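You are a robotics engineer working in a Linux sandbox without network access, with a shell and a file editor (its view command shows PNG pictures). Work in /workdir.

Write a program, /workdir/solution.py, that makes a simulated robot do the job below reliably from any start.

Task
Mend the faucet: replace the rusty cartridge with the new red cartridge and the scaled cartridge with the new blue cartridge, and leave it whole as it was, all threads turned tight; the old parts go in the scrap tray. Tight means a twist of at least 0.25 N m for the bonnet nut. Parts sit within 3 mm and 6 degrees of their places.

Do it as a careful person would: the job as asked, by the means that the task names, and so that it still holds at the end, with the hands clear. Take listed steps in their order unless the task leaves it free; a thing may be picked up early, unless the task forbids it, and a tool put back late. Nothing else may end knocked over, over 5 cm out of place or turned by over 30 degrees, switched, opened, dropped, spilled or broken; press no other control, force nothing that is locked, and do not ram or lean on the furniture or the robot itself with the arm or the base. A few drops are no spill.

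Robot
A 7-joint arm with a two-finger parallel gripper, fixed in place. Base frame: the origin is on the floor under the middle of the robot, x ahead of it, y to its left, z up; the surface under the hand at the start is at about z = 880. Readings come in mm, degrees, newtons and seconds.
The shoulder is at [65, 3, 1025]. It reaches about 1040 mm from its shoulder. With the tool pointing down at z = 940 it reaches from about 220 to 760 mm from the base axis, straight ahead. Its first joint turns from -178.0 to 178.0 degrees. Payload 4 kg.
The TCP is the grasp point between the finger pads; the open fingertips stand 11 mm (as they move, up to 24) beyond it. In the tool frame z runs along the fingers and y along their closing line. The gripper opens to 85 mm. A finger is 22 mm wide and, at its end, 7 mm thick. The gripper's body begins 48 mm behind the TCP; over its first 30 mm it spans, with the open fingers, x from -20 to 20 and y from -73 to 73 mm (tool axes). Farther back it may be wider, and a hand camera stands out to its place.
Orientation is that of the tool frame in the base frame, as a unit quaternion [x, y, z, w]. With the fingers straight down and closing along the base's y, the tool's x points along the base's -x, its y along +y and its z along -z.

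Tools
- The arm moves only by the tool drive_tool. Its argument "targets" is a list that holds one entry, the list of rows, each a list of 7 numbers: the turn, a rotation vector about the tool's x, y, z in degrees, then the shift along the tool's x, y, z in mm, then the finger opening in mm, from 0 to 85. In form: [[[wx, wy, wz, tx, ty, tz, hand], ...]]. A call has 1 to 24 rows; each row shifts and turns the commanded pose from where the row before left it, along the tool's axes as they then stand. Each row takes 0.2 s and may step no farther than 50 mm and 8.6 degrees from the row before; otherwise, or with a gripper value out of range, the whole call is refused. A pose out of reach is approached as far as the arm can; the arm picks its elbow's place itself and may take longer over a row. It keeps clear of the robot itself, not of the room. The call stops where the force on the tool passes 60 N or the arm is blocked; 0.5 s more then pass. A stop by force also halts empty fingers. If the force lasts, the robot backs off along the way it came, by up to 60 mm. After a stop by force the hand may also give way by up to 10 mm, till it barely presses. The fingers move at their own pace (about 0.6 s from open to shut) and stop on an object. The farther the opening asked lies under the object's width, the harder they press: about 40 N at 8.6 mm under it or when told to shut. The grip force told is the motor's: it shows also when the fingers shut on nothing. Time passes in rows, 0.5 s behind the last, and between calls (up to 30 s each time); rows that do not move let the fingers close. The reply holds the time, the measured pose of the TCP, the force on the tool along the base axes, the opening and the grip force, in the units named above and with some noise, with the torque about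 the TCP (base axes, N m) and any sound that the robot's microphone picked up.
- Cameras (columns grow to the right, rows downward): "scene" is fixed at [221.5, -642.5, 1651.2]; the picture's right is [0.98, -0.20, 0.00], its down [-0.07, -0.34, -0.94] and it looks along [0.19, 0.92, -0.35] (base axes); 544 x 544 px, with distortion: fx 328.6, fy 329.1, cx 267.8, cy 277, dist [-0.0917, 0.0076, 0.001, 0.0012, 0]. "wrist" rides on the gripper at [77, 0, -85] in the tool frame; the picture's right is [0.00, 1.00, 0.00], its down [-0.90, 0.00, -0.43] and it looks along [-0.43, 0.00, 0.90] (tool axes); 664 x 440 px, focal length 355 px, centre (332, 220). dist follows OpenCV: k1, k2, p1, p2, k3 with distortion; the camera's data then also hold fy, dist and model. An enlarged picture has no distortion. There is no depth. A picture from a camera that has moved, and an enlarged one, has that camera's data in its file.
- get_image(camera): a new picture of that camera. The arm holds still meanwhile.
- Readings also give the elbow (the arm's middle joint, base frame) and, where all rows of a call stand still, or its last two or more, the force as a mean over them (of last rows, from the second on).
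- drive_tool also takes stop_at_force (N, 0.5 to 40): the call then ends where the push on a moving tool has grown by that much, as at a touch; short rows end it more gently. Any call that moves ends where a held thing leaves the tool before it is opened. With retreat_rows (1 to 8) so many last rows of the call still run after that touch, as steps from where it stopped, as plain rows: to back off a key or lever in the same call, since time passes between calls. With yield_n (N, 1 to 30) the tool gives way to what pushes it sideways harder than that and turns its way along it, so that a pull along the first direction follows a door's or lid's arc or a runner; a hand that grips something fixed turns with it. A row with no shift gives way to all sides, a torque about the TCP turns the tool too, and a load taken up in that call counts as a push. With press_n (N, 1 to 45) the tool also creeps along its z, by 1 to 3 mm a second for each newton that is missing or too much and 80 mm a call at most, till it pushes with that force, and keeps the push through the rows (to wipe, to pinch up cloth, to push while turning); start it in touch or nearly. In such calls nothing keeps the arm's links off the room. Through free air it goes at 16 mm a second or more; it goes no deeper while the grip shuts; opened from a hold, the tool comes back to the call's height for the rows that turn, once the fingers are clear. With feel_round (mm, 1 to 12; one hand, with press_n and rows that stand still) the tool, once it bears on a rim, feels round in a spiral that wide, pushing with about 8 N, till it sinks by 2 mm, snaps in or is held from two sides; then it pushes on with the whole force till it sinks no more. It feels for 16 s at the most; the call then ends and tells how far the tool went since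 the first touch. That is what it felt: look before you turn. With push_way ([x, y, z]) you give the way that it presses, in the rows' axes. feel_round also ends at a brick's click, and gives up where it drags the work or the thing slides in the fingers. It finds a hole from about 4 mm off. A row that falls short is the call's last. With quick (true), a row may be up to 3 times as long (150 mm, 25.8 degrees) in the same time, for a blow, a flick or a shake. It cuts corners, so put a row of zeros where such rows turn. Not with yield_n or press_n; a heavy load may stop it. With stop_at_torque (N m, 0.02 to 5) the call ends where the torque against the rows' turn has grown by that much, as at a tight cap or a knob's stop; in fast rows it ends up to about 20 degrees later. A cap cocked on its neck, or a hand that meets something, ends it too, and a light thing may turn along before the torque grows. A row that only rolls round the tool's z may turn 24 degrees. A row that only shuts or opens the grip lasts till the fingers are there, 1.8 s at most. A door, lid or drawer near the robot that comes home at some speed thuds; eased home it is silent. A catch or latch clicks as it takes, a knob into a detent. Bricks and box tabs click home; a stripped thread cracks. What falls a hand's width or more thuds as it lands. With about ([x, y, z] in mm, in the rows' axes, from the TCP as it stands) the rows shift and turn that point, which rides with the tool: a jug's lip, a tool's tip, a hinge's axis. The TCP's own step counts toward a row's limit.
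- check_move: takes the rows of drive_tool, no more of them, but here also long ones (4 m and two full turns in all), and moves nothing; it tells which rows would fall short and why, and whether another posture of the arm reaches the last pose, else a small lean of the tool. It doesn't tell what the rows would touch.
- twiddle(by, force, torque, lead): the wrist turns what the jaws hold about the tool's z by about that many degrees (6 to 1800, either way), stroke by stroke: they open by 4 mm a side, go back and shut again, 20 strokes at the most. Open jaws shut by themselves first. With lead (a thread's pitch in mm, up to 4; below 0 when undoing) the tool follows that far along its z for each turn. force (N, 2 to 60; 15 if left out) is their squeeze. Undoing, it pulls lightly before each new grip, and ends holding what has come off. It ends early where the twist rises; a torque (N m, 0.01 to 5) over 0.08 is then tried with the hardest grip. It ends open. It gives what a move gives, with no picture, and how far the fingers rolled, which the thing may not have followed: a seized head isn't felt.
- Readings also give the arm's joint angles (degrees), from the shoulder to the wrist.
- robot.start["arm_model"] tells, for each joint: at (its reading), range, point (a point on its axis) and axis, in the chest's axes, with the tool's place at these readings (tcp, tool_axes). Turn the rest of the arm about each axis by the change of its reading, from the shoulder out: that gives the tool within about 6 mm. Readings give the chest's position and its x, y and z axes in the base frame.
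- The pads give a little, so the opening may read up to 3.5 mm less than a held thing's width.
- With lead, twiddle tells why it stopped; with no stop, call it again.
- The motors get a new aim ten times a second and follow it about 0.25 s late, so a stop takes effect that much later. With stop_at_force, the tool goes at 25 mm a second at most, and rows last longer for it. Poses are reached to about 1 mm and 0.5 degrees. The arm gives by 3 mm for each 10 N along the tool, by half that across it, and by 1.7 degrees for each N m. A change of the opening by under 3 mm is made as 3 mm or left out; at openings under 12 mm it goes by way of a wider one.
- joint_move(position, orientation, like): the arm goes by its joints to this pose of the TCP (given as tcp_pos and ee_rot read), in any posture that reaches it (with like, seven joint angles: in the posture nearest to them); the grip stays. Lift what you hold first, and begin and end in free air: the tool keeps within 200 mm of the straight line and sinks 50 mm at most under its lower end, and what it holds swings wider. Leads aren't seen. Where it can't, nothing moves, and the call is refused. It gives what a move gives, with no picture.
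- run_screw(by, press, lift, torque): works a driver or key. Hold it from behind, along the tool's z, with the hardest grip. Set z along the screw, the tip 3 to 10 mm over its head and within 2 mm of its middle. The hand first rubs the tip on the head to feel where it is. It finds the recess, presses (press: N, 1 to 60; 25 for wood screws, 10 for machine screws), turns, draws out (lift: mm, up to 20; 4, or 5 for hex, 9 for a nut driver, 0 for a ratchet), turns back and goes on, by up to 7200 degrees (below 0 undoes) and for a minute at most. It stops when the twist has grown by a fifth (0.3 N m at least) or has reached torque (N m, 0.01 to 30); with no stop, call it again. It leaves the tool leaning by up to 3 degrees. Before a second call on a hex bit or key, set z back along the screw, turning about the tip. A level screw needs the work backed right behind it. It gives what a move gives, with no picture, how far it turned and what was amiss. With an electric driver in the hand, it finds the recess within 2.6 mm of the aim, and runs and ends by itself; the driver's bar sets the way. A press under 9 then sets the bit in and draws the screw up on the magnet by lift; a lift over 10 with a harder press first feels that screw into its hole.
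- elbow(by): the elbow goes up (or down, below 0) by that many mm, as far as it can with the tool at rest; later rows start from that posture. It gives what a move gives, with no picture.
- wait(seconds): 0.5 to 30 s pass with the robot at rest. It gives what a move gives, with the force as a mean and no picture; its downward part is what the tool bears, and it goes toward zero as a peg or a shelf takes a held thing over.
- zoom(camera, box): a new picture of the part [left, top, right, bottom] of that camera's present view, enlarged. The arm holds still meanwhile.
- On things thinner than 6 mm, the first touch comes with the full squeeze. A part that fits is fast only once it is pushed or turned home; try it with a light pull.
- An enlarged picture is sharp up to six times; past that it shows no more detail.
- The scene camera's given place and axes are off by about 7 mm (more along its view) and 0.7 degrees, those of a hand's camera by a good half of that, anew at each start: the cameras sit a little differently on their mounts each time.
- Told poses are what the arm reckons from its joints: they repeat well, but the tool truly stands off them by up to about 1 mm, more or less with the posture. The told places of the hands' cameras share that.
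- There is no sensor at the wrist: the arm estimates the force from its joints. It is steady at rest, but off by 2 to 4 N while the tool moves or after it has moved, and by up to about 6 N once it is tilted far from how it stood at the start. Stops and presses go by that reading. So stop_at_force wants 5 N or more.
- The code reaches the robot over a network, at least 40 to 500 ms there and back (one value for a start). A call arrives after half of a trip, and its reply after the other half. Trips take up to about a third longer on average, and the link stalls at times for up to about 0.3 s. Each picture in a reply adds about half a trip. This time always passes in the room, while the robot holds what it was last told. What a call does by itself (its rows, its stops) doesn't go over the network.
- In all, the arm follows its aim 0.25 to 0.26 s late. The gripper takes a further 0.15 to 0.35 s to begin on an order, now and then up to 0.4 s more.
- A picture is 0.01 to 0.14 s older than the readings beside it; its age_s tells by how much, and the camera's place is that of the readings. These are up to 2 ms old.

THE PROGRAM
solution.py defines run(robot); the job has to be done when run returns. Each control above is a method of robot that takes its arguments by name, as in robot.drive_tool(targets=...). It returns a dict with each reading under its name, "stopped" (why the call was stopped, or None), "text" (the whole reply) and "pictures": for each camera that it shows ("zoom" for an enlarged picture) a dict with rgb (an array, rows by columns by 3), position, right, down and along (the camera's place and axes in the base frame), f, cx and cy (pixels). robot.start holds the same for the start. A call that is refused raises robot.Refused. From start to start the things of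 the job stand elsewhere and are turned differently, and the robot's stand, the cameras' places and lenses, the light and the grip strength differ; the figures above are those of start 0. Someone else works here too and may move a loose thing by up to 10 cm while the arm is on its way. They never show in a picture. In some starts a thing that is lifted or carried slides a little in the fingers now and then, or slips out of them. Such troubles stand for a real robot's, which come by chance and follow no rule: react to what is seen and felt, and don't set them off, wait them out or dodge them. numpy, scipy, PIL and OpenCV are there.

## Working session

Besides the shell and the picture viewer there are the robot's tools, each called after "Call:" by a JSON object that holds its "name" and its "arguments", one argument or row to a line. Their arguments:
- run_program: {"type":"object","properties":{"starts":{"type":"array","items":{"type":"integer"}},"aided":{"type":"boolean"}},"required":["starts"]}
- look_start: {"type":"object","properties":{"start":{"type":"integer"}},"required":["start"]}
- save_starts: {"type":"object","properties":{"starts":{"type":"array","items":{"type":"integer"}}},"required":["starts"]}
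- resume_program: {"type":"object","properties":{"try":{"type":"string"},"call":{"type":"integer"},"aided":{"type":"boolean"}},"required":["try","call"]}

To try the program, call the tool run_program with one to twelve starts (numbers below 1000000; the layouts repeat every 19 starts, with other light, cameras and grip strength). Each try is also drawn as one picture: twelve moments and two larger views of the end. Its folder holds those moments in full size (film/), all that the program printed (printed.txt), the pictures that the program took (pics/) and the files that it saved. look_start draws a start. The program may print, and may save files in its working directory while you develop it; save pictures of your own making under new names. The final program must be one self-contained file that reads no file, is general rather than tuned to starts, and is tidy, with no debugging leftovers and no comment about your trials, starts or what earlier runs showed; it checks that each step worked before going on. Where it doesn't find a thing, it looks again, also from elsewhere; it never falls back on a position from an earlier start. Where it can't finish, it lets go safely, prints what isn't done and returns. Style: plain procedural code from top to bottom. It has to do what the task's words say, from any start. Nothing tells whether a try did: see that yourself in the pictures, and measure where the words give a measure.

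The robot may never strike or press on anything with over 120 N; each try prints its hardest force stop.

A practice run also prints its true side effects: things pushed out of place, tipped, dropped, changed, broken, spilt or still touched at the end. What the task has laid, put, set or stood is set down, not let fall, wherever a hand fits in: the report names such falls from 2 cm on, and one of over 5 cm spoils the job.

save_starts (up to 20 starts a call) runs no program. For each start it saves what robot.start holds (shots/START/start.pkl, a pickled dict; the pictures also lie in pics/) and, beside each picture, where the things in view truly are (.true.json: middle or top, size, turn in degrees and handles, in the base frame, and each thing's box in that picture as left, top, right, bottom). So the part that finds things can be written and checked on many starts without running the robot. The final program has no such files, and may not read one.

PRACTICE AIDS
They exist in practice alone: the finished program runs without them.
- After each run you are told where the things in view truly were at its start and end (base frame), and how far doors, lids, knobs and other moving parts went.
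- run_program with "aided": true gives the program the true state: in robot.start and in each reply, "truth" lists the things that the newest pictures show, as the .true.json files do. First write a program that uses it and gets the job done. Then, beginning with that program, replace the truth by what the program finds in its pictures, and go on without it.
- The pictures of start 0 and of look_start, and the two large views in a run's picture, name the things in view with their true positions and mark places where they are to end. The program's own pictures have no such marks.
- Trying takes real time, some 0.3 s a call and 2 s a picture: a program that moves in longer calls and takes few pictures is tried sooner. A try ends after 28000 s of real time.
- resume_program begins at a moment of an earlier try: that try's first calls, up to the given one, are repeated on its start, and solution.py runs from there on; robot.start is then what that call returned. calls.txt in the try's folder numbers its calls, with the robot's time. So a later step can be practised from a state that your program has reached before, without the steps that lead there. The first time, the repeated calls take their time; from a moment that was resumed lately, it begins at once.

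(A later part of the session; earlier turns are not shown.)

```bash
cd /workdir; cat /tmp/summ.py; python3 /tmp/summ.py; ls shots/0 shots/0/pics; cat shots/0/pics/*scene.true.json | head -150
```

```text
import pickle, json
for s in range(19):
    d=pickle.load(open(f'shots/{s}/start.pkl','rb'))
    print('---',s,d['tcp_pos'],d['ee_rot'],d['joint angles'],d['chest position'], 'scene',d['pictures']['scene']['position'],d['pictures']['scene']['along'],d['pictures']['scene']['rgb'].shape,d['pictures']['wrist']['f'],d['pictures']['wrist']['rgb'].shape, d['pictures']['wrist'].get('dist'))
    seen={}
    for c in ('scene','wrist'):
        for t in json.load(open(f'shots/{s}/pics/000_{c}.true.json'))['things']:
            k=(t['name'],tuple(t.get('centre',t.get('top'))))
            seen.setdefault(k,[t,''])[1]+=c[0]
    for k,(t,c) in seen.items():
        print('   ',c,t['name'],k[1],t.get('size'),t.get('yaw'),t.get('foot_top_z'))
--- 0 [368.0, 77.4, 1169.0] [0.001, 1.0, 0.0, -0.001] [118.8, -23.0, 73.1, 84.8, 22.4, 101.4, 137.5] [-0.0, -0.1, 1024.8] scene [ 221.5 -642.5 1651.2] [ 0.1859  0.919  -0.3477] (544, 544, 3) 355.3 (440, 664, 3) None
    sw red cartridge (368.0, 52.0, 915.0) [30.0, 30.0, 69.0] 35.0 [880.0, 949.0]
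    sw blue cartridge (291.0, 80.0, 915.0) [30.0, 30.0, 69.0] 96.0 [880.0, 949.0]
    sw bonnet nut (532.0, 175.0, 970.0) [43.0, 43.0, 26.0] -180.0 [957.0, 983.0]
    sw hot lever handle (553.0, 175.0, 1009.0) [73.0, 29.0, 28.0] -180.0 [995.0, 1024.0]
    sw bonnet nut (328.0, 175.0, 970.0) [43.0, 43.0, 26.0] -180.0 [957.0, 983.0]
    sw cold lever handle (307.0, 175.0, 1009.0) [73.0, 29.0, 28.0] -180.0 [995.0, 1024.0]
    sw faucet scrap (717.0, 168.0, 884.0) [104.0, 144.0] -172.0 None
    sw faucet stand (430.0, 190.0, 985.0) [280.0, 141.0, 211.0] -180.0 [880.0, 1091.0]
    sw copper pipe piece (377.0, -100.0, 887.0) [200.0, 16.0, 16.0] 94.0 [877.0, 898.0]
    sw copper pipe piece (308.0, -120.0, 887.0) [200.0, 16.0, 16.0] 83.0 [877.0, 898.0]
    sw tool battery (545.0, -125.0, 910.0) [70.0, 100.0, 61.0] -17.0 [880.0, 941.0]
--- 1 [400.3, -226.0, 1160.1] [0.0, 1.0, 0.0, 0.0] [-19.4, 13.2, 19.8, 70.9, -4.4, 96.6, -141.8] [0.1, 0.1, 1024.7] scene [ 220.3 -646.8 1646.5] [ 0.0374  0.3915 -0.9194] (544, 544, 3) 355.3 (440, 664, 3) None
    sw red cartridge (114.0, -248.0, 915.0) [30.0, 30.0, 69.0] 133.0 [880.0, 949.0]
    sw blue cartridge (177.0, -234.0, 915.0) [30.0, 30.0, 69.0] -42.0 [880.0, 949.0]
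    sw bonnet nut (175.0, -532.0, 970.0) [43.0, 43.0, 26.0] 90.0 [957.0, 983.0]
    sw hot lever handle (175.0, -553.0, 1009.0) [73.0, 29.0, 28.0] 90.0 [995.0, 1024.0]
    sw bonnet nut (175.0, -328.0, 970.0) [43.0, 43.0, 26.0] 90.0 [957.0, 983.0]
    sw cold lever handle (175.0, -307.0, 1009.0) [73.0, 29.0, 28.0] 90.0 [995.0, 1024.0]
    sw faucet scrap (101.0, -642.0, 884.0) [104.0, 144.0] 89.0 None
    sw faucet stand (190.0, -430.0, 985.0) [280.0, 141.0, 211.0] 90.0 [880.0, 1091.0]
--- 2 [448.0, 34.4, 1137.2] [0.0, 1.0, 0.0, 0.001] [-42.5, 24.3, -75.2, 76.8, 23.6, 96.0, 151.4] [-0.0, -0.0, 1024.8] scene [  55.  -498.3 1647.7] [ 0.6056  0.2131 -0.7667] (544, 544, 3) 355.3 (440, 664, 3) None
    sw red cartridge (385.0, 50.0, 915.0) [30.0, 30.0, 69.0] -107.0 [880.0, 949.0]
    sw blue cartridge (270.0, -53.0, 915.0) [30.0, 30.0, 69.0] -120.0 [880.0, 949.0]
    sw bonnet nut (570.0, -181.0, 970.0) [43.0, 43.0, 26.0] 135.0 [957.0, 983.0]
    sw hot lever handle (586.0, -197.0, 1009.0) [73.0, 29.0, 28.0] 135.0 [995.0, 1024.0]
    sw bonnet nut (427.0, -38.0, 970.0) [43.0, 43.0, 26.0] 135.0 [957.0, 983.0]
    sw cold lever handle (411.0, -22.0, 1009.0) [73.0, 29.0, 28.0] 135.0 [995.0, 1024.0]
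    sw faucet scrap (665.0, -318.0, 884.0) [104.0, 144.0] 149.0 None
    sw faucet stand (509.0, -99.0, 985.0) [280.0, 141.0, 211.0] 135.0 [880.0, 1091.0]
    sw copper pipe piece (266.0, -267.0, 887.0) [200.0, 16.0, 16.0] 49.0 [877.0, 898.0]
    sw copper pipe piece (203.0, -232.0, 887.0) [200.0, 16.0, 16.0] 38.0 [877.0, 898.0]
--- 3 [367.0, 81.7, 1136.5] [0.001, 1.0, 0.0, 0.0] [-56.5, 17.9, -93.7, 88.0, 17.9, 93.0, 143.6] [0.0, 0.1, 1024.8] scene [ 399.8 -645.5 1647.2] [-0.0224  0.5589 -0.8289] (544, 544, 3) 355.3 (440, 664, 3) None
    sw red cartridge (261.0, 75.0, 915.0) [30.0, 30.0, 69.0] -14.0 [880.0, 949.0]
    sw blue cartridge (241.0, 140.0, 915.0) [30.0, 30.0, 69.0] -11.0 [880.0, 949.0]
    sw bonnet nut (582.0, 25.0, 970.0) [43.0, 43.0, 26.0] -180.0 [957.0, 983.0]
    sw hot lever handle (603.0, 25.0, 1009.0) [73.0, 29.0, 28.0] -180.0 [995.0, 1024.0]
    sw bonnet nut (378.0, 25.0, 970.0) [43.0, 43.0, 26.0] -180.0 [957.0, 983.0]
    sw cold lever handle (357.0, 25.0, 1009.0) [73.0, 29.0, 28.0] -180.0 [995.0, 1024.0]
    sw rusty cartridge (582.0, 25.0, 979.0) [30.0, 30.0, 69.0] -180.0 [944.0, 1013.0]
    sw faucet scrap (718.0, -30.0, 884.0) [104.0, 144.0] 155.0 None
    sw faucet stand (480.0, 40.0, 985.0) [280.0, 141.0, 211.0] -180.0 [880.0, 1091.0]
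    sw copper pipe piece (427.0, -250.0, 887.0) [200.0, 16.0, 16.0] 94.0 [877.0, 898.0]
    sw copper pipe piece (358.0, -270.0, 887.0) [200.0, 16.0, 16.0] 83.0 [877.0, 898.0]
    sw scrap tray (718.0, -30.0, 895.0) [110.0, 150.0, 30.0] 155.0 [880.0, 910.0]
    sw drain drawer (604.0, 26.0, 761.0) None None None
--- 4 [180.3, -330.3, 1208.3] [0.0, 1.0, 0.0, 0.0] [-53.0, 6.0, 20.4, 70.5, -2.2, 103.8, -107.2] [-0.0, -0.1, 1024.6] scene [ 222.1 -496.3 1487. ] [ 0.2594  0.4534 -0.8527] (544, 544, 3) 355.3 (440, 664, 3) None
    sw red cartridge (334.0, -57.0, 915.0) [30.0, 30.0, 69.0] -166.0 [880.0, 949.0]
    sw blue cartridge (256.0, -167.0, 915.0) [30.0, 30.0, 69.0] -114.0 [880.0, 949.0]
    sw bonnet nut (535.0, -287.0, 970.0) [43.0, 43.0, 26.0] 135.0 [957.0, 983.0]
    sw hot lever handle (550.0, -303.0, 1009.0) [73.0, 29.0, 28.0] 135.0 [995.0, 1024.0]
    sw bonnet nut (391.0, -144.0, 970.0) [43.0, 43.0, 26.0] 135.0 [957.0, 983.0]
    sw cold lever handle (376.0, -128.0, 1009.0) [73.0, 29.0, 28.0] 135.0 [995.0, 1024.0]
    sw rusty cartridge (535.0, -287.0, 979.0) [30.0, 30.0, 69.0] 135.0 [944.0, 1013.0]
    sw faucet scrap (662.0, -354.0, 884.0) [104.0, 144.0] 117.0 None
    sw copper pipe piece (168.0, -338.0, 887.0) [200.0, 16.0, 16.0] 38.0 [877.0, 898.0]
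    sw copper pipe piece (231.0, -373.0, 887.0) [200.0, 16.0, 16.0] 49.0 [877.0, 898.0]
    sw tool battery (333.0, -509.0, 910.0) [70.0, 100.0, 61.0] -62.0 [880.0, 941.0]
    sw faucet stand (474.0, -205.0, 985.0) [280.0, 141.0, 211.0] 135.0 [880.0, 1091.0]
--- 5 [374.9, 40.4, 1136.8] [0.001, 1.0, 0.003, 0.0] [-63.2, 21.4, -97.4, 88.0, 21.0, 94.3, 146.9] [0.0, 0.0, 1024.7] scene [ 220.4  644.9 1487.6] [ 0.0428 -0.6212 -0.7825] (544, 544, 3) 355.3 (440, 664, 3) None
    sw red cartridge (657.0, 308.0, 915.0) [30.0, 30.0, 69.0] -166.0 [880.0, 949.0]
    sw blue cartridge (263.0, 155.0, 915.0) [30.0, 30.0, 69.0] 108.0 [880.0, 949.0]
    sw bonnet nut (582.0, 225.0, 970.0) [43.0, 43.0, 26.0] -180.0 [957.0, 983.0]
    sw hot lever handle (603.0, 225.0, 1009.0) [73.0, 29.0, 28.0] -180.0 [995.0, 1024.0]
    sw bonnet nut (378.0, 225.0, 970.0) [43.0, 43.0, 26.0] -180.0 [957.0, 983.0]
    sw cold lever handle (357.0, 225.0, 1009.0) [73.0, 29.0, 28.0] -180.0 [995.0, 1024.0]
    sw scaled cartridge (378.0, 225.0, 979.0) [30.0, 30.0, 69.0] -180.0 [944.0, 1013.0]
    sw faucet scrap (725.0, 156.0, 884.0) [104.0, 144.0] -179.0 None
    sw copper pipe piece (427.0, -50.0, 887.0) [200.0, 16.0, 16.0] 94.0 [877.0, 898.0]
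    sw copper pipe piece (358.0, -70.0, 887.0) [200.0, 16.0, 16.0] 83.0 [877.0, 898.0]
    sw faucet stand (480.0, 240.0, 985.0) [280.0, 141.0, 211.0] -180.0 [880.0, 1091.0]
    sw tool battery (595.0, -75.0, 910.0) [70.0, 100.0, 61.0] -17.0 [880.0, 941.0]
    sw tool battery (720.0, -100.0, 910.0) [70.0, 100.0, 61.0] 9.0 [880.0, 941.0]
    sw scrap tray (725.0, 156.0, 895.0) [110.0, 150.0, 30.0] -179.0 [880.0, 910.0]
--- 6 [375.2, -17.7, 1187.3] [-0.002, 1.0, 0.001, -0.001] [106.4, -27.5, 69.2, 81.3, 26.7, 107.3, 149.0] [0.1, -0.0, 1024.9] scene [  54.5 -497.2 1647.7] [ 0.5472  0.3406 -0.7645] (544, 544, 3) 355.3 (440, 664, 3) None
    sw red cartridge (241.0, -84.0, 915.0) [30.0, 30.0, 69.0] 93.0 [880.0, 949.0]
    sw blue cartridge (299.0, -7.0, 915.0) [30.0, 30.0, 69.0] 173.0 [880.0, 949.0]
    sw bonnet nut (535.0, -217.0, 970.0) [43.0, 43.0, 26.0] 135.0 [957.0, 983.0]
    sw hot lever handle (550.0, -232.0, 1009.0) [73.0, 29.0, 28.0] 135.0 [995.0, 1024.0]
    sw bonnet nut (391.0, -73.0, 970.0) [43.0, 43.0, 26.0] 135.0 [957.0, 983.0]
    sw cold lever handle (376.0, -58.0, 1009.0) [73.0, 29.0, 28.0] 135.0 [995.0, 1024.0]
    sw rusty cartridge (535.0, -217.0, 979.0) [30.0, 30.0, 69.0] 135.0 [944.0, 1013.0]
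    sw faucet scrap (590.0, -373.0, 884.0) [104.0, 144.0] 148.0 None
    sw faucet stand (474.0, -134.0, 985.0) [280.0, 141.0, 211.0] 135.0 [880.0, 1091.0]
    sw copper pipe piece (231.0, -302.0, 887.0) [200.0, 16.0, 16.0] 49.0 [877.0, 898.0]
    sw copper pipe piece (168.0, -267.0, 887.0) [200.0, 16.0, 16.0] 38.0 [877.0, 898.0]
--- 7 [376.3, 7.8, 1166.5] [0.0, 1.0, 0.0, 0.001] [112.6, -31.1, 66.8, 85.5, 29.6, 105.7, 139.5] [0.1, 0.0, 1025.0] scene [ 224.  -644.2 1489.7] [ 0.4861  0.7048 -0.5167] (544, 544, 3) 355.3 (440, 664, 3) None
    sw red cartridge (244.0, 300.0, 915.0) [30.0, 30.0, 69.0] -147.0 [880.0, 949.0]
    sw blue cartridge (371.0, 146.0, 915.0) [30.0, 30.0, 69.0] 45.0 [880.0, 949.0]
    sw bonnet nut (532.0, 275.0, 970.0) [43.0, 43.0, 26.0] -180.0 [957.0, 983.0]
    sw hot lever handle (553.0, 275.0, 1009.0) [73.0, 29.0, 28.0] -180.0 [995.0, 1024.0]
    sw bonnet nut (328.0, 275.0, 970.0) [43.0, 43.0, 26.0] -180.0 [957.0, 983.0]
    sw cold lever handle (307.0, 275.0, 1009.0) [73.0, 29.0, 28.0] -180.0 [995.0, 1024.0]
    sw rusty cartridge (532.0, 275.0, 979.0) [30.0, 30.0, 69.0] -180.0 [944.0, 1013.0]
    sw faucet scrap (647.0, 190.0, 884.0) [104.0, 144.0] -176.0 None
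    sw copper pipe piece (377.0, 0.0, 887.0) [200.0, 16.0, 16.0] 94.0 [877.0, 898.0]
    sw copper pipe piece (308.0, -20.0, 887.0) [200.0, 16.0, 16.0] 83.0 [877.0, 898.0]
    sw tool battery (545.0, -25.0, 910.0) [70.0, 100.0, 61.0] -17.0 [880.0, 941.0]
    sw faucet stand (430.0, 290.0, 985.0) [280.0, 141.0, 211.0] -180.0 [880.0, 1091.0]
    sw tool battery (670.0, -50.0, 910.0) [70.0, 100.0, 61.0] 9.0 [880.0, 941.0]
    sw scrap tray (647.0, 190.0, 895.0) [110.0, 150.0, 30.0] -176.0 [880.0, 910.0]
--- 8 [269.7, 262.6, 1198.0] [0.0, 1.0, 0.0, 0.0] [51.8, 3.8, 0.8, 74.7, -0.1, 101.6, 128.9] [0.0, 0.1, 1024.8] scene [ 221.7 -493.9 1648.7] [ 0.2026  0.7382 -0.6435] (544, 544, 3) 355.3 (440, 664, 3) None
    sw red cartridge (443.0, 28.0, 915.0) [30.0, 30.0, 69.0] -89.0 [880.0, 949.0]
    sw blue cartridge (378.0, 19.0, 915.0) [30.0, 30.0, 69.0] -116.0 [880.0, 949.0]
    sw bonnet nut (582.0, 125.0, 970.0) [43.0, 43.0, 26.0] -180.0 [957.0, 983.0]
    sw hot lever handle (603.0, 125.0, 1009.0) [73.0, 29.0, 28.0] 180.0 [995.0, 1024.0]
    sw bonnet nut (378.0, 125.0, 970.0) [43.0, 43.0, 26.0] -180.0 [957.0, 983.0]
    sw cold lever handle (357.0, 125.0, 1009.0) [73.0, 29.0, 28.0] 180.0 [995.0, 1024.0]
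    sw rusty cartridge (582.0, 125.0, 979.0) [30.0, 30.0, 69.0] -180.0 [944.0, 1013.0]
    sw faucet scrap (726.0, 108.0, 884.0) [104.0, 144.0] 157.0 None
    sw faucet stand (480.0, 140.0, 985.0) [280.0, 141.0, 211.0] 180.0 [880.0, 1091.0]
--- 9 [431.3, -159.1, 1137.0] [0.001, 1.0, 0.0, 0.0] [-2.3, 12.6, 28.0, 76.5, -5.9, 92.3, -150.6] [0.1, 0.0, 1024.9] scene [  55.3 -498.1 1488.2] [ 0.6568  0.2404 -0.7147] (544, 544, 3) 355.3 (440, 664, 3) None
    sw red cartridge (400.0, -252.0, 915.0) [30.0, 30.0, 69.0] -135.0 [880.0, 949.0]
    sw blue cartridge (242.0, -482.0, 915.0) [30.0, 30.0, 69.0] 17.0 [880.0, 949.0]
    sw bonnet nut (375.0, -532.0, 970.0) [43.0, 43.0, 26.0] 90.0 [957.0, 983.0]
    sw hot lever handle (375.0, -553.0, 1009.0) [73.0, 29.0, 28.0] 90.0 [995.0, 1024.0]
    sw bonnet nut (375.0, -328.0, 970.0) [43.0, 43.0, 26.0] 90.0 [957.0, 983.0]
    sw cold lever handle (375.0, -307.0, 1009.0) [73.0, 29.0, 28.0] 90.0 [995.0, 1024.0]
    sw faucet scrap (342.0, -663.0, 884.0) [104.0, 144.0] 95.0 None
    sw faucet stand (390.0, -430.0, 985.0) [280.0, 141.0, 211.0] 90.0 [880.0, 1091.0]
--- 10 [431.2, 3.4, 1137.4] [0.0, 1.0, 0.0, 0.001] [121.5, -32.3, 80.6, 83.0, 32.5, 100.8, 144.2] [0.1, -0.1, 1024.8] scene [ 222.8 -646.6 1647.1] [ 0.3385  0.4079 -0.848 ] (544, 544, 3) 355.3 (440, 664, 3) None
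    sw red cartridge (450.0, 42.0, 915.0) [30.0, 30.0, 69.0] 140.0 [880.0, 949.0]
    sw blue cartridge (319.0, -24.0, 915.0) [30.0, 30.0, 69.0] 23.0 [880.0, 949.0]
    sw bonnet nut (535.0, -217.0, 970.0) [43.0, 43.0, 26.0] 135.0 [957.0, 983.0]
    sw hot lever handle (550.0, -232.0, 1009.0) [73.0, 29.0, 28.0] 135.0 [995.0, 1024.0]
    sw bonnet nut (391.0, -73.0, 970.0) [43.0, 43.0, 26.0] 135.0 [957.0, 983.0]
    sw cold lever handle (376.0, -58.0, 1009.0) [73.0, 29.0, 28.0] 135.0 [995.0, 1024.0]
    sw faucet scrap (663.0, -306.0, 884.0) [104.0, 144.0] 114.0 None
    sw faucet stand (474.0, -134.0, 985.0) [280.0, 141.0, 211.0] 135.0 [880.0, 1091.0]
    sw copper pipe piece (231.0, -302.0, 887.0) [200.0, 16.0, 16.0] 49.0 [877.0, 898.0]
--- 11 [375.4, -19.1, 1203.7] [0.002, 1.0, -0.001, 0.0] [105.6, -24.7, 71.5, 77.8, 24.7, 108.8, 152.4] [-0.1, -0.1, 1024.8] scene [  55.  -645.7 1649.1] [ 0.6013  0.5238 -0.6034] (544, 544, 3) 355.3 (440, 664, 3) None
    sw red cartridge (389.0, 55.0, 915.0) [30.0, 30.0, 69.0] -128.0 [880.0, 949.0]
    sw blue cartridge (406.0, 111.0, 915.0) [30.0, 30.0, 69.0] 20.0 [880.0, 949.0]
    sw bonnet nut (570.0, -181.0, 970.0) [43.0, 43.0, 26.0] 135.0 [957.0, 983.0]
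    sw hot lever handle (586.0, -197.0, 1009.0) [73.0, 29.0, 28.0] 135.0 [995.0, 1024.0]
    sw bonnet nut (427.0, -38.0, 970.0) [43.0, 43.0, 26.0] 135.0 [957.0, 983.0]
    sw cold lever handle (411.0, -22.0, 1009.0) [73.0, 29.0, 28.0] 135.0 [995.0, 1024.0]
    sw faucet scrap (687.0, -270.0, 884.0) [104.0, 144.0] 139.0 None
    sw faucet stand (509.0, -98.0, 985.0) [280.0, 141.0, 211.0] 135.0 [880.0, 1091.0]
    sw copper pipe piece (267.0, -267.0, 887.0) [200.0, 16.0, 16.0] 49.0 [877.0, 898.0]
    sw copper pipe piece (203.0, -232.0, 887.0) [200.0, 16.0, 16.0] 38.0 [877.0, 898.0]
--- 12 [135.1, 351.3, 1137.2] [0.001, 1.0, 0.001, 0.0] [77.6, 6.1, -0.2, 83.3, 0.0, 90.6, 102.2] [-0.0, -0.1, 1024.7] scene [ 398.3 -644.7 1648.1] [-0.2119  0.6555 -0.7249] (544, 544, 3) 355.3 (440, 664, 3) None
    sw red cartridge (209.0, 356.0, 915.0) [30.0, 30.0, 69.0] 159.0 [880.0, 949.0]
    sw blue cartridge (291.0, 161.0, 915.0) [30.0, 30.0, 69.0] 176.0 [880.0, 949.0]
    sw bonnet nut (532.0, 275.0, 970.0) [43.0, 43.0, 26.0] -180.0 [957.0, 983.0]
    sw hot lever handle (553.0, 275.0, 1009.0) [73.0, 29.0, 28.0] -180.0 [995.0, 1024.0]
    sw bonnet nut (328.0, 275.0, 970.0) [43.0, 43.0, 26.0] -180.0 [957.0, 983.0]
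    sw cold lever handle (307.0, 275.0, 1009.0) [73.0, 29.0, 28.0] -180.0 [995.0, 1024.0]
    sw scaled cartridge (328.0, 275.0, 979.0) [30.0, 30.0, 69.0] -180.0 [944.0, 1013.0]
    sw faucet scrap (646.0, 278.0, 884.0) [104.0, 144.0] -179.0 None
    sw faucet stand (430.0, 290.0, 985.0) [280.0, 141.0, 211.0] -180.0 [880.0, 1091.0]
--- 13 [443.1, -76.4, 1137.0] [0.0, 1.0, 0.0, 0.001] [18.8, 11.3, 39.0, 79.2, -7.1, 91.9, -160.6] [0.0, -0.0, 1024.6] scene [  53.6 -644.6 1649. ] [ 0.4322  0.6676 -0.6062] (544, 544, 3) 355.3 (440, 664, 3) None
    sw red cartridge (409.0, 41.0, 915.0) [30.0, 30.0, 69.0] -32.0 [880.0, 949.0]
    sw blue cartridge (254.0, -111.0, 915.0) [30.0, 30.0, 69.0] 128.0 [880.0, 949.0]
    sw bonnet nut (570.0, -252.0, 970.0) [43.0, 43.0, 26.0] 135.0 [957.0, 983.0]
    sw hot lever handle (586.0, -267.0, 1009.0) [73.0, 29.0, 28.0] 135.0 [995.0, 1024.0]
    sw bonnet nut (427.0, -108.0, 970.0) [43.0, 43.0, 26.0] 135.0 [957.0, 983.0]
    sw cold lever handle (411.0, -93.0, 1009.0) [73.0, 29.0, 28.0] 135.0 [995.0, 1024.0]
    sw rusty cartridge (570.0, -252.0, 979.0) [30.0, 30.0, 69.0] 135.0 [944.0, 1013.0]
    sw faucet scrap (685.0, -375.0, 884.0) [104.0, 144.0] 154.0 None
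    sw faucet stand (509.0, -169.0, 985.0) [280.0, 141.0, 211.0] 135.0 [880.0, 1091.0]
    sw copper pipe piece (267.0, -337.0, 887.0) [200.0, 16.0, 16.0] 49.0 [877.0, 898.0]
    sw copper pipe piece (204.0, -303.0, 887.0) [200.0, 16.0, 16.0] 38.0 [877.0, 898.0]
--- 14 [394.6, 235.4, 1168.4] [-0.001, 1.0, 0.0, -0.001] [28.0, 13.9, -9.8, 68.2, 2.3, 98.2, 142.9] [0.1, 0.0, 1024.7] scene [ 401.5 -492.7 1490.6] [ 0.1793  0.8906 -0.418 ] (544, 544, 3) 355.3 (440, 664, 3) None
    sw red cartridge (263.0, 40.0, 915.0) [30.0, 30.0, 69.0] -134.0 [880.0, 949.0]
    sw blue cartridge (184.0, 298.0, 915.0) [30.0, 30.0, 69.0] -22.0 [880.0, 949.0]
    sw bonnet nut (532.0, 175.0, 970.0) [43.0, 43.0, 26.0] -180.0 [957.0, 983.0]
    sw hot lever handle (553.0, 175.0, 1009.0) [73.0, 29.0, 28.0] -180.0 [995.0, 1024.0]
    sw bonnet nut (328.0, 175.0, 970.0) [43.0, 43.0, 26.0] -180.0 [957.0, 983.0]
    sw cold lever handle (307.0, 175.0, 1009.0) [73.0, 29.0, 28.0] -180.0 [995.0, 1024.0]
    sw faucet scrap (654.0, 165.0, 884.0) [104.0, 144.0] 177.0 None
    sw faucet stand (430.0, 190.0, 985.0) [280.0, 141.0, 211.0] -180.0 [880.0, 1091.0]
    sw scrap tray (654.0, 165.0, 895.0) [110.0, 150.0, 30.0] 177.0 [880.0, 910.0]
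    sw copper pipe piece (377.0, -100.0, 887.0) [200.0, 16.0, 16.0] 94.0 [877.0, 898.0]
    sw drain drawer (554.0, 176.0, 761.0) None None None
--- 15 [357.8, -114.5, 1183.7] [0.0, 1.0, 0.0, 0.0] [-10.3, 0.9, 11.3, 80.4, -0.2, 98.7, -158.4] [-0.1, -0.1, 1024.9] scene [ 221.6  496.2 1647. ] [ 0.1981 -0.4724 -0.8588] (544, 544, 3) 355.3 (440, 664, 3) None
    sw red cartridge (299.0, 259.0, 915.0) [30.0, 30.0, 69.0] -52.0 [880.0, 949.0]
    sw blue cartridge (234.0, 266.0, 915.0) [30.0, 30.0, 69.0] 85.0 [880.0, 949.0]
    sw bonnet nut (582.0, 175.0, 970.0) [43.0, 43.0, 26.0] -180.0 [957.0, 983.0]
    sw hot lever handle (603.0, 175.0, 1009.0) [73.0, 29.0, 28.0] 180.0 [995.0, 1024.0]
    sw bonnet nut (378.0, 175.0, 970.0) [43.0, 43.0, 26.0] -180.0 [957.0, 983.0]
    sw cold lever handle (357.0, 175.0, 1009.0) [73.0, 29.0, 28.0] 180.0 [995.0, 1024.0]
    sw rusty cartridge (582.0, 175.0, 979.0) [30.0, 30.0, 69.0] -180.0 [944.0, 1013.0]
    sw faucet scrap (701.0, 166.0, 884.0) [104.0, 144.0] 173.0 None
    sw copper pipe piece (358.0, -120.0, 887.0) [200.0, 16.0, 16.0] 83.0 [877.0, 898.0]
    sw copper pipe piece (427.0, -100.0, 887.0) [200.0, 16.0, 16.0] 94.0 [877.0, 898.0]
    sw tool battery (595.0, -125.0, 910.0) [70.0, 100.0, 61.0] -17.0 [880.0, 941.0]
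    sw faucet stand (480.0, 190.0, 985.0) [280.0, 141.0, 211.0] 180.0 [880.0, 1091.0]
--- 16 [202.9, 317.1, 1136.9] [0.0, 1.0, 0.001, -0.001] [63.9, 4.5, -1.7, 85.0, 0.0, 90.3, 114.4] [0.1, 0.0, 1024.9] scene [ 220.5 -644.3 1648.2] [ 0.0581  0.7008 -0.711 ] (544, 544, 3) 355.3 (440, 664, 3) None
    sw red cartridge (198.0, 361.0, 915.0) [30.0, 30.0, 69.0] -57.0 [880.0, 949.0]
    sw blue cartridge (245.0, 144.0, 915.0) [30.0, 30.0, 69.0] 136.0 [880.0, 949.0]
    sw bonnet nut (532.0, 275.0, 970.0) [43.0, 43.0, 26.0] -180.0 [957.0, 983.0]
    sw hot lever handle (553.0, 275.0, 1009.0) [73.0, 29.0, 28.0] -180.0 [995.0, 1024.0]
    sw bonnet nut (328.0, 275.0, 970.0) [43.0, 43.0, 26.0] -180.0 [957.0, 983.0]
    sw cold lever handle (307.0, 275.0, 1009.0) [73.0, 29.0, 28.0] -180.0 [995.0, 1024.0]
    sw faucet scrap (657.0, 271.0, 884.0) [104.0, 144.0] -176.0 None
    sw faucet stand (430.0, 290.0, 985.0) [280.0, 141.0, 211.0] -180.0 [880.0, 1091.0]
    sw copper pipe piece (308.0, -20.0, 887.0) [200.0, 16.0, 16.0] 83.0 [877.0, 898.0]
    sw copper pipe piece (377.0, 0.0, 887.0) [200.0, 16.0, 16.0] 94.0 [877.0, 898.0]
--- 17 [376.9, 1.0, 1137.0] [-0.003, 1.0, -0.003, 0.0] [-112.8, -27.8, -71.8, 88.1, -26.5, 99.9, -141.5] [0.1, 0.1, 1024.8] scene [ 223.   646.3 1487.3] [ 0.3607 -0.4518 -0.8159] (544, 544, 3) 355.3 (440, 664, 3) None
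    sw red cartridge (313.0, 189.0, 915.0) [30.0, 30.0, 69.0] 13.0 [880.0, 949.0]
    sw blue cartridge (200.0, 207.0, 915.0) [30.0, 30.0, 69.0] 178.0 [880.0, 949.0]
    sw bonnet nut (394.0, 429.0, 970.0) [43.0, 43.0, 26.0] -135.0 [957.0, 983.0]
    sw hot lever handle (409.0, 444.0, 1009.0) [73.0, 29.0, 28.0] -135.0 [995.0, 1024.0]
    sw bonnet nut (250.0, 285.0, 970.0) [43.0, 43.0, 26.0] -135.0 [957.0, 983.0]
    sw cold lever handle (235.0, 270.0, 1009.0) [73.0, 29.0, 28.0] -135.0 [995.0, 1024.0]
    sw faucet scrap (526.0, 502.0, 884.0) [104.0, 144.0] -160.0 None
    sw copper pipe piece (444.0, 62.0, 887.0) [200.0, 16.0, 16.0] 128.0 [877.0, 898.0]
    sw copper pipe piece (479.0, 125.0, 887.0) [200.0, 16.0, 16.0] 139.0 [877.0, 898.0]
    sw tool battery (615.0, 226.0, 910.0) [70.0, 100.0, 61.0] 28.0 [880.0, 941.0]
    sw faucet stand (311.0, 368.0, 985.0) [280.0, 141.0, 211.0] -135.0 [880.0, 1091.0]
--- 18 [98.4, 362.8, 1201.5] [0.0, 1.0, 0.001, 0.0] [85.0, 7.8, 1.6, 69.4, -0.2, 102.7, 96.5] [-0.1, 0.0, 1024.9] scene [ 219.7  647.  1646.4] [-0.0297 -0.3562 -0.9339] (544, 544, 3) 355.3 (440, 664, 3) None
    sw red cartridge (497.0, 446.0, 915.0) [30.0, 30.0, 69.0] -26.0 [880.0, 949.0]
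    sw blue cartridge (506.0, 204.0, 915.0) [30.0, 30.0, 69.0] -36.0 [880.0, 949.0]
    sw bonnet nut (582.0, 325.0, 970.0) [43.0, 43.0, 26.0] -180.0 [957.0, 983.0]
    sw hot lever handle (603.0, 325.0, 1009.0) [73.0, 29.0, 28.0] -180.0 [995.0, 1024.0]
    sw bonnet nut (378.0, 325.0, 970.0) [43.0, 43.0, 26.0] -180.0 [957.0, 983.0]
    sw cold lever handle (357.0, 325.0, 1009.0) [73.0, 29.0, 28.0] -180.0 [995.0, 1024.0]
    sw faucet scrap (733.0, 319.0, 884.0) [104.0, 144.0] 153.0 None
shots/0:
pics
start.pkl

shots/0/pics:
000_scene.json
000_scene.png
000_scene.true.json
000_wrist.json
000_wrist.png
000_wrist.true.json
{"time_s": 0.0, "things": [{"name": "red cartridge", "centre": [368.0, 52.0, 915.0], "size": [30.0, 30.0, 69.0], "yaw": 35.0, "tilt": 0, "foot_top_z": [880.0, 949.0], "box": [270, 426, 280, 446]}, {"name": "blue cartridge", "centre": [291.0, 80.0, 915.0], "size": [30.0, 30.0, 69.0], "yaw": 96.0, "tilt": 0, "foot_top_z": [880.0, 949.0], "box": [242, 422, 253, 443]}, {"name": "bonnet nut", "centre": [532.0, 175.0, 970.0], "size": [43.0, 43.0, 26.0], "yaw": -180.0, "tilt": 0, "foot_top_z": [957.0, 983.0], "box": [310, 379, 324, 393]}, {"name": "hot lever handle", "centre": [553.0, 175.0, 1009.0], "size": [73.0, 29.0, 28.0], "yaw": -180.0, "tilt": 0, "foot_top_z": [995.0, 1024.0], "box": [313, 369, 336, 382]}, {"name": "bonnet nut", "centre": [328.0, 175.0, 970.0], "size": [43.0, 43.0, 26.0], "yaw": -180.0, "tilt": 0, "foot_top_z": [957.0, 983.0], "box": [248, 387, 261, 401]}, {"name": "cold lever handle", "centre": [307.0, 175.0, 1009.0], "size": [73.0, 29.0, 28.0], "yaw": -180.0, "tilt": 0, "foot_top_z": [995.0, 1024.0], "box": [235, 377, 259, 390]}, {"name": "faucet scrap", "top": [717.0, 168.0, 884.0], "size": [104.0, 144.0], "yaw": -172.0}, {"name": "faucet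 stand", "centre": [430.0, 190.0, 985.0], "size": [280.0, 141.0, 211.0], "yaw": -180.0, "tilt": 0, "foot_top_z": [880.0, 1091.0], "box": [241, 349, 333, 429]}, {"name": "copper pipe piece", "centre": [377.0, -100.0, 887.0], "size": [200.0, 16.0, 16.0], "yaw": 94.0, "tilt": 22, "foot_top_z": [877.0, 898.0], "box": [277, 454, 309, 530]}, {"name": "copper pipe piece", "centre": [308.0, -120.0, 887.0], "size": [200.0, 16.0, 16.0], "yaw": 83.0, "tilt": 22, "foot_top_z": [877.0, 898.0], "box": [260, 464, 273, 546]}, {"name": "tool battery", "centre": [545.0, -125.0, 910.0], "size": [70.0, 100.0, 61.0], "yaw": -17.0, "tilt": 0, "foot_top_z": [880.0, 941.0], "box": [342, 456, 379, 506]}]}
```

```bash
cd /workdir; cat dev/mont.py; ls runs/003_start0/pics runs/006_start0/pics | head -80; python3 dev/mont.py v/z.png 3 shots/{0,1,2,3,4,5}/pics/000_wrist.png
```

```text
import sys,glob
from PIL import Image, ImageDraw
out=sys.argv[1]; cols=int(sys.argv[2]); fs=sys.argv[3:]
ims=[Image.open(f).convert('RGB') for f in fs]
w=max(i.width for i in ims); h=max(i.height for i in ims)
W=Image.new('RGB',(w*cols,h*((len(ims)+cols-1)//cols)))
for i,(im,f) in enumerate(zip(ims,fs)):
    ImageDraw.Draw(im).text((3,3),f.replace('runs/','').replace('pics/',''),fill=(0,255,0))
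    W.paste(im,(w*(i%cols),h*(i//cols)))
if W.width>2000: W=W.resize((2000,W.height*2000//W.width),Image.LANCZOS)
W.save(out)
runs/003_start0/pics:
000_scene.json
000_scene.png
000_wrist.json
000_wrist.png
004_wrist.json
004_wrist.png
006_zoom.json
006_zoom.png
010_wrist.json
010_wrist.png
011_zoom.json
011_zoom.png
016_wrist.json
016_wrist.png
017_zoom.json
017_zoom.png
022_wrist.json
022_wrist.png
023_zoom.json
023_zoom.png
027_wrist.json
027_wrist.png
029_zoom.json
029_zoom.png
033_wrist.json
033_wrist.png
034_zoom.json
034_zoom.png
039_wrist.json
039_wrist.png
040_zoom.json
040_zoom.png

runs/006_start0/pics:
047_wrist.json
047_wrist.png
066_wrist.json
066_wrist.png
074_wrist.json
074_wrist.png
082_wrist.json
082_wrist.png
090_wrist.json
090_wrist.png
097_wrist.json
097_wrist.png
105_wrist.json
105_wrist.png
113_wrist.json
113_wrist.png
123_wrist.json
123_wrist.png
132_wrist.json
132_wrist.png
136_wrist.json
136_wrist.png
138_wrist.json
138_wrist.png
139_wrist.json
139_wrist.png
140_zoom.json
140_zoom.png
147_wrist.json
147_wrist.png
148_wrist.json
148_wrist.png
149_zoom.json
149_zoom.png
153_wrist.json
153_wrist.png
154_wrist.json
154_wrist.png
156_zoom.json
156_zoom.png
158_wrist.json
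158_wrist.png
159_wrist.json
159_wrist.png
160_zoom.json
```

View /workdir/v/z.png

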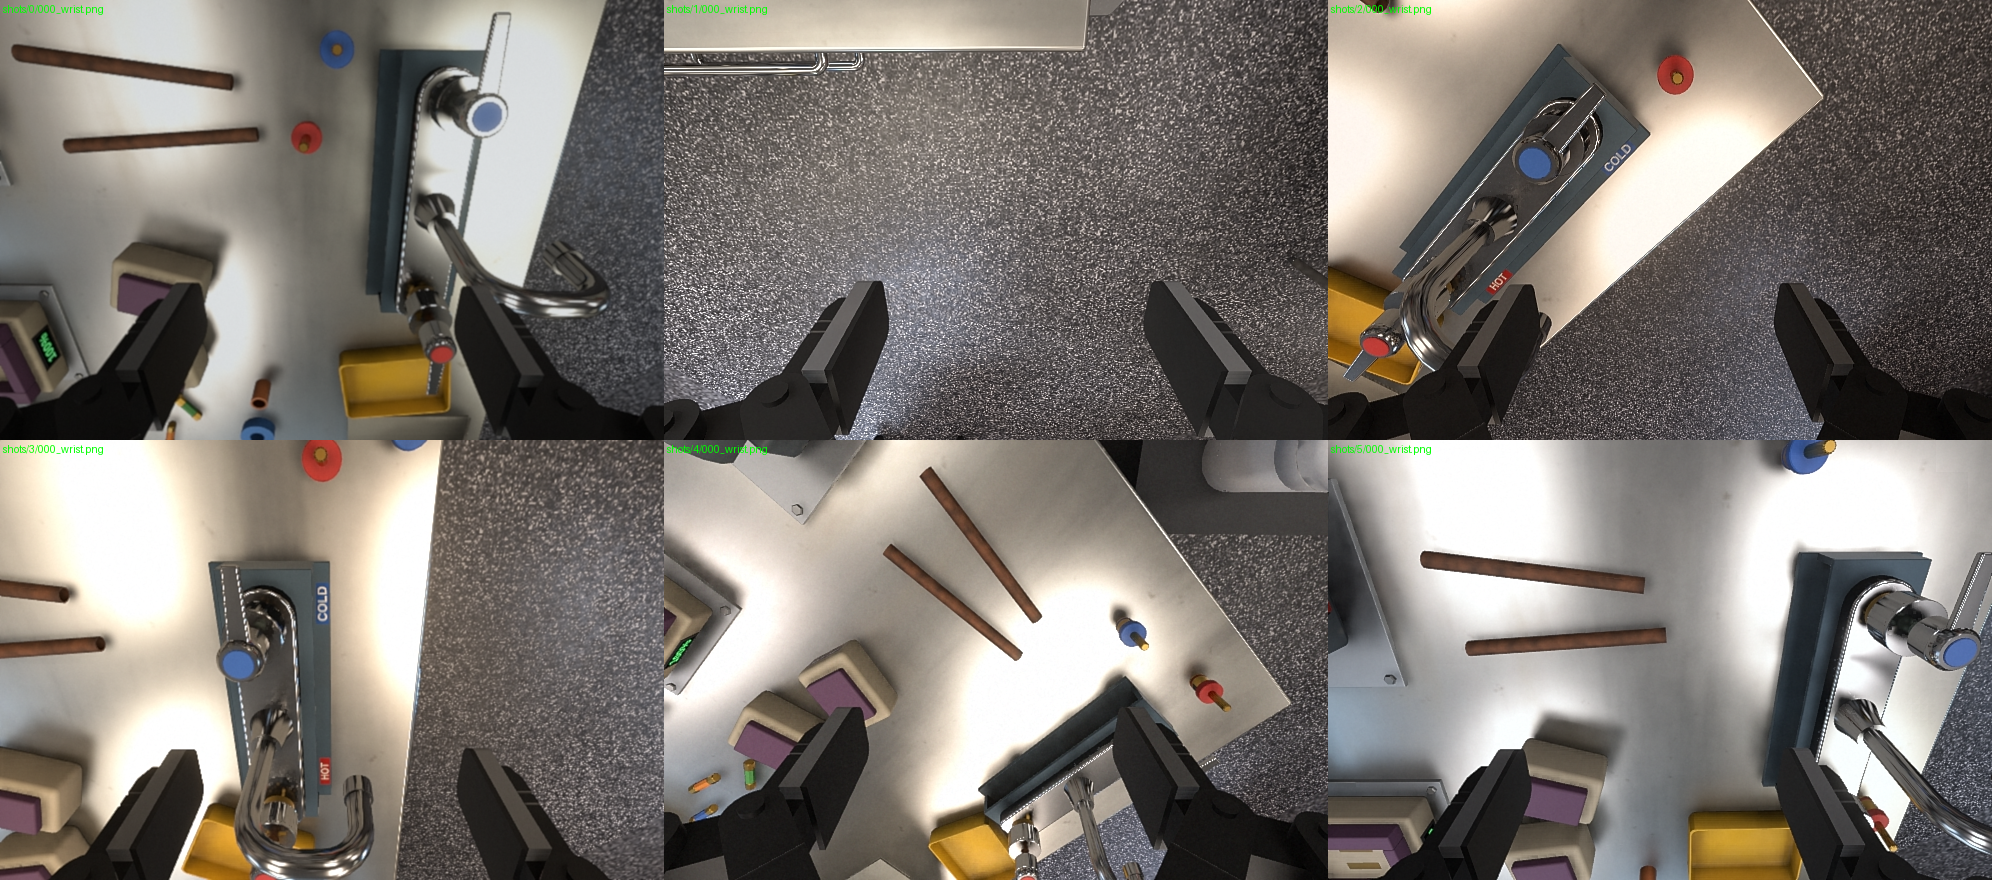

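```bash
cd /workdir; python3 dev/mont.py v/z.png 4 shots/{0,1,2,3,4,5,6,7,8,9,10,11}/pics/000_scene.png; python3 dev/mont.py v/y.png 3 runs/003_start0/pics/*zoom.png runs/006_start0/pics/*zoom.png
```

```text
(no output)
```

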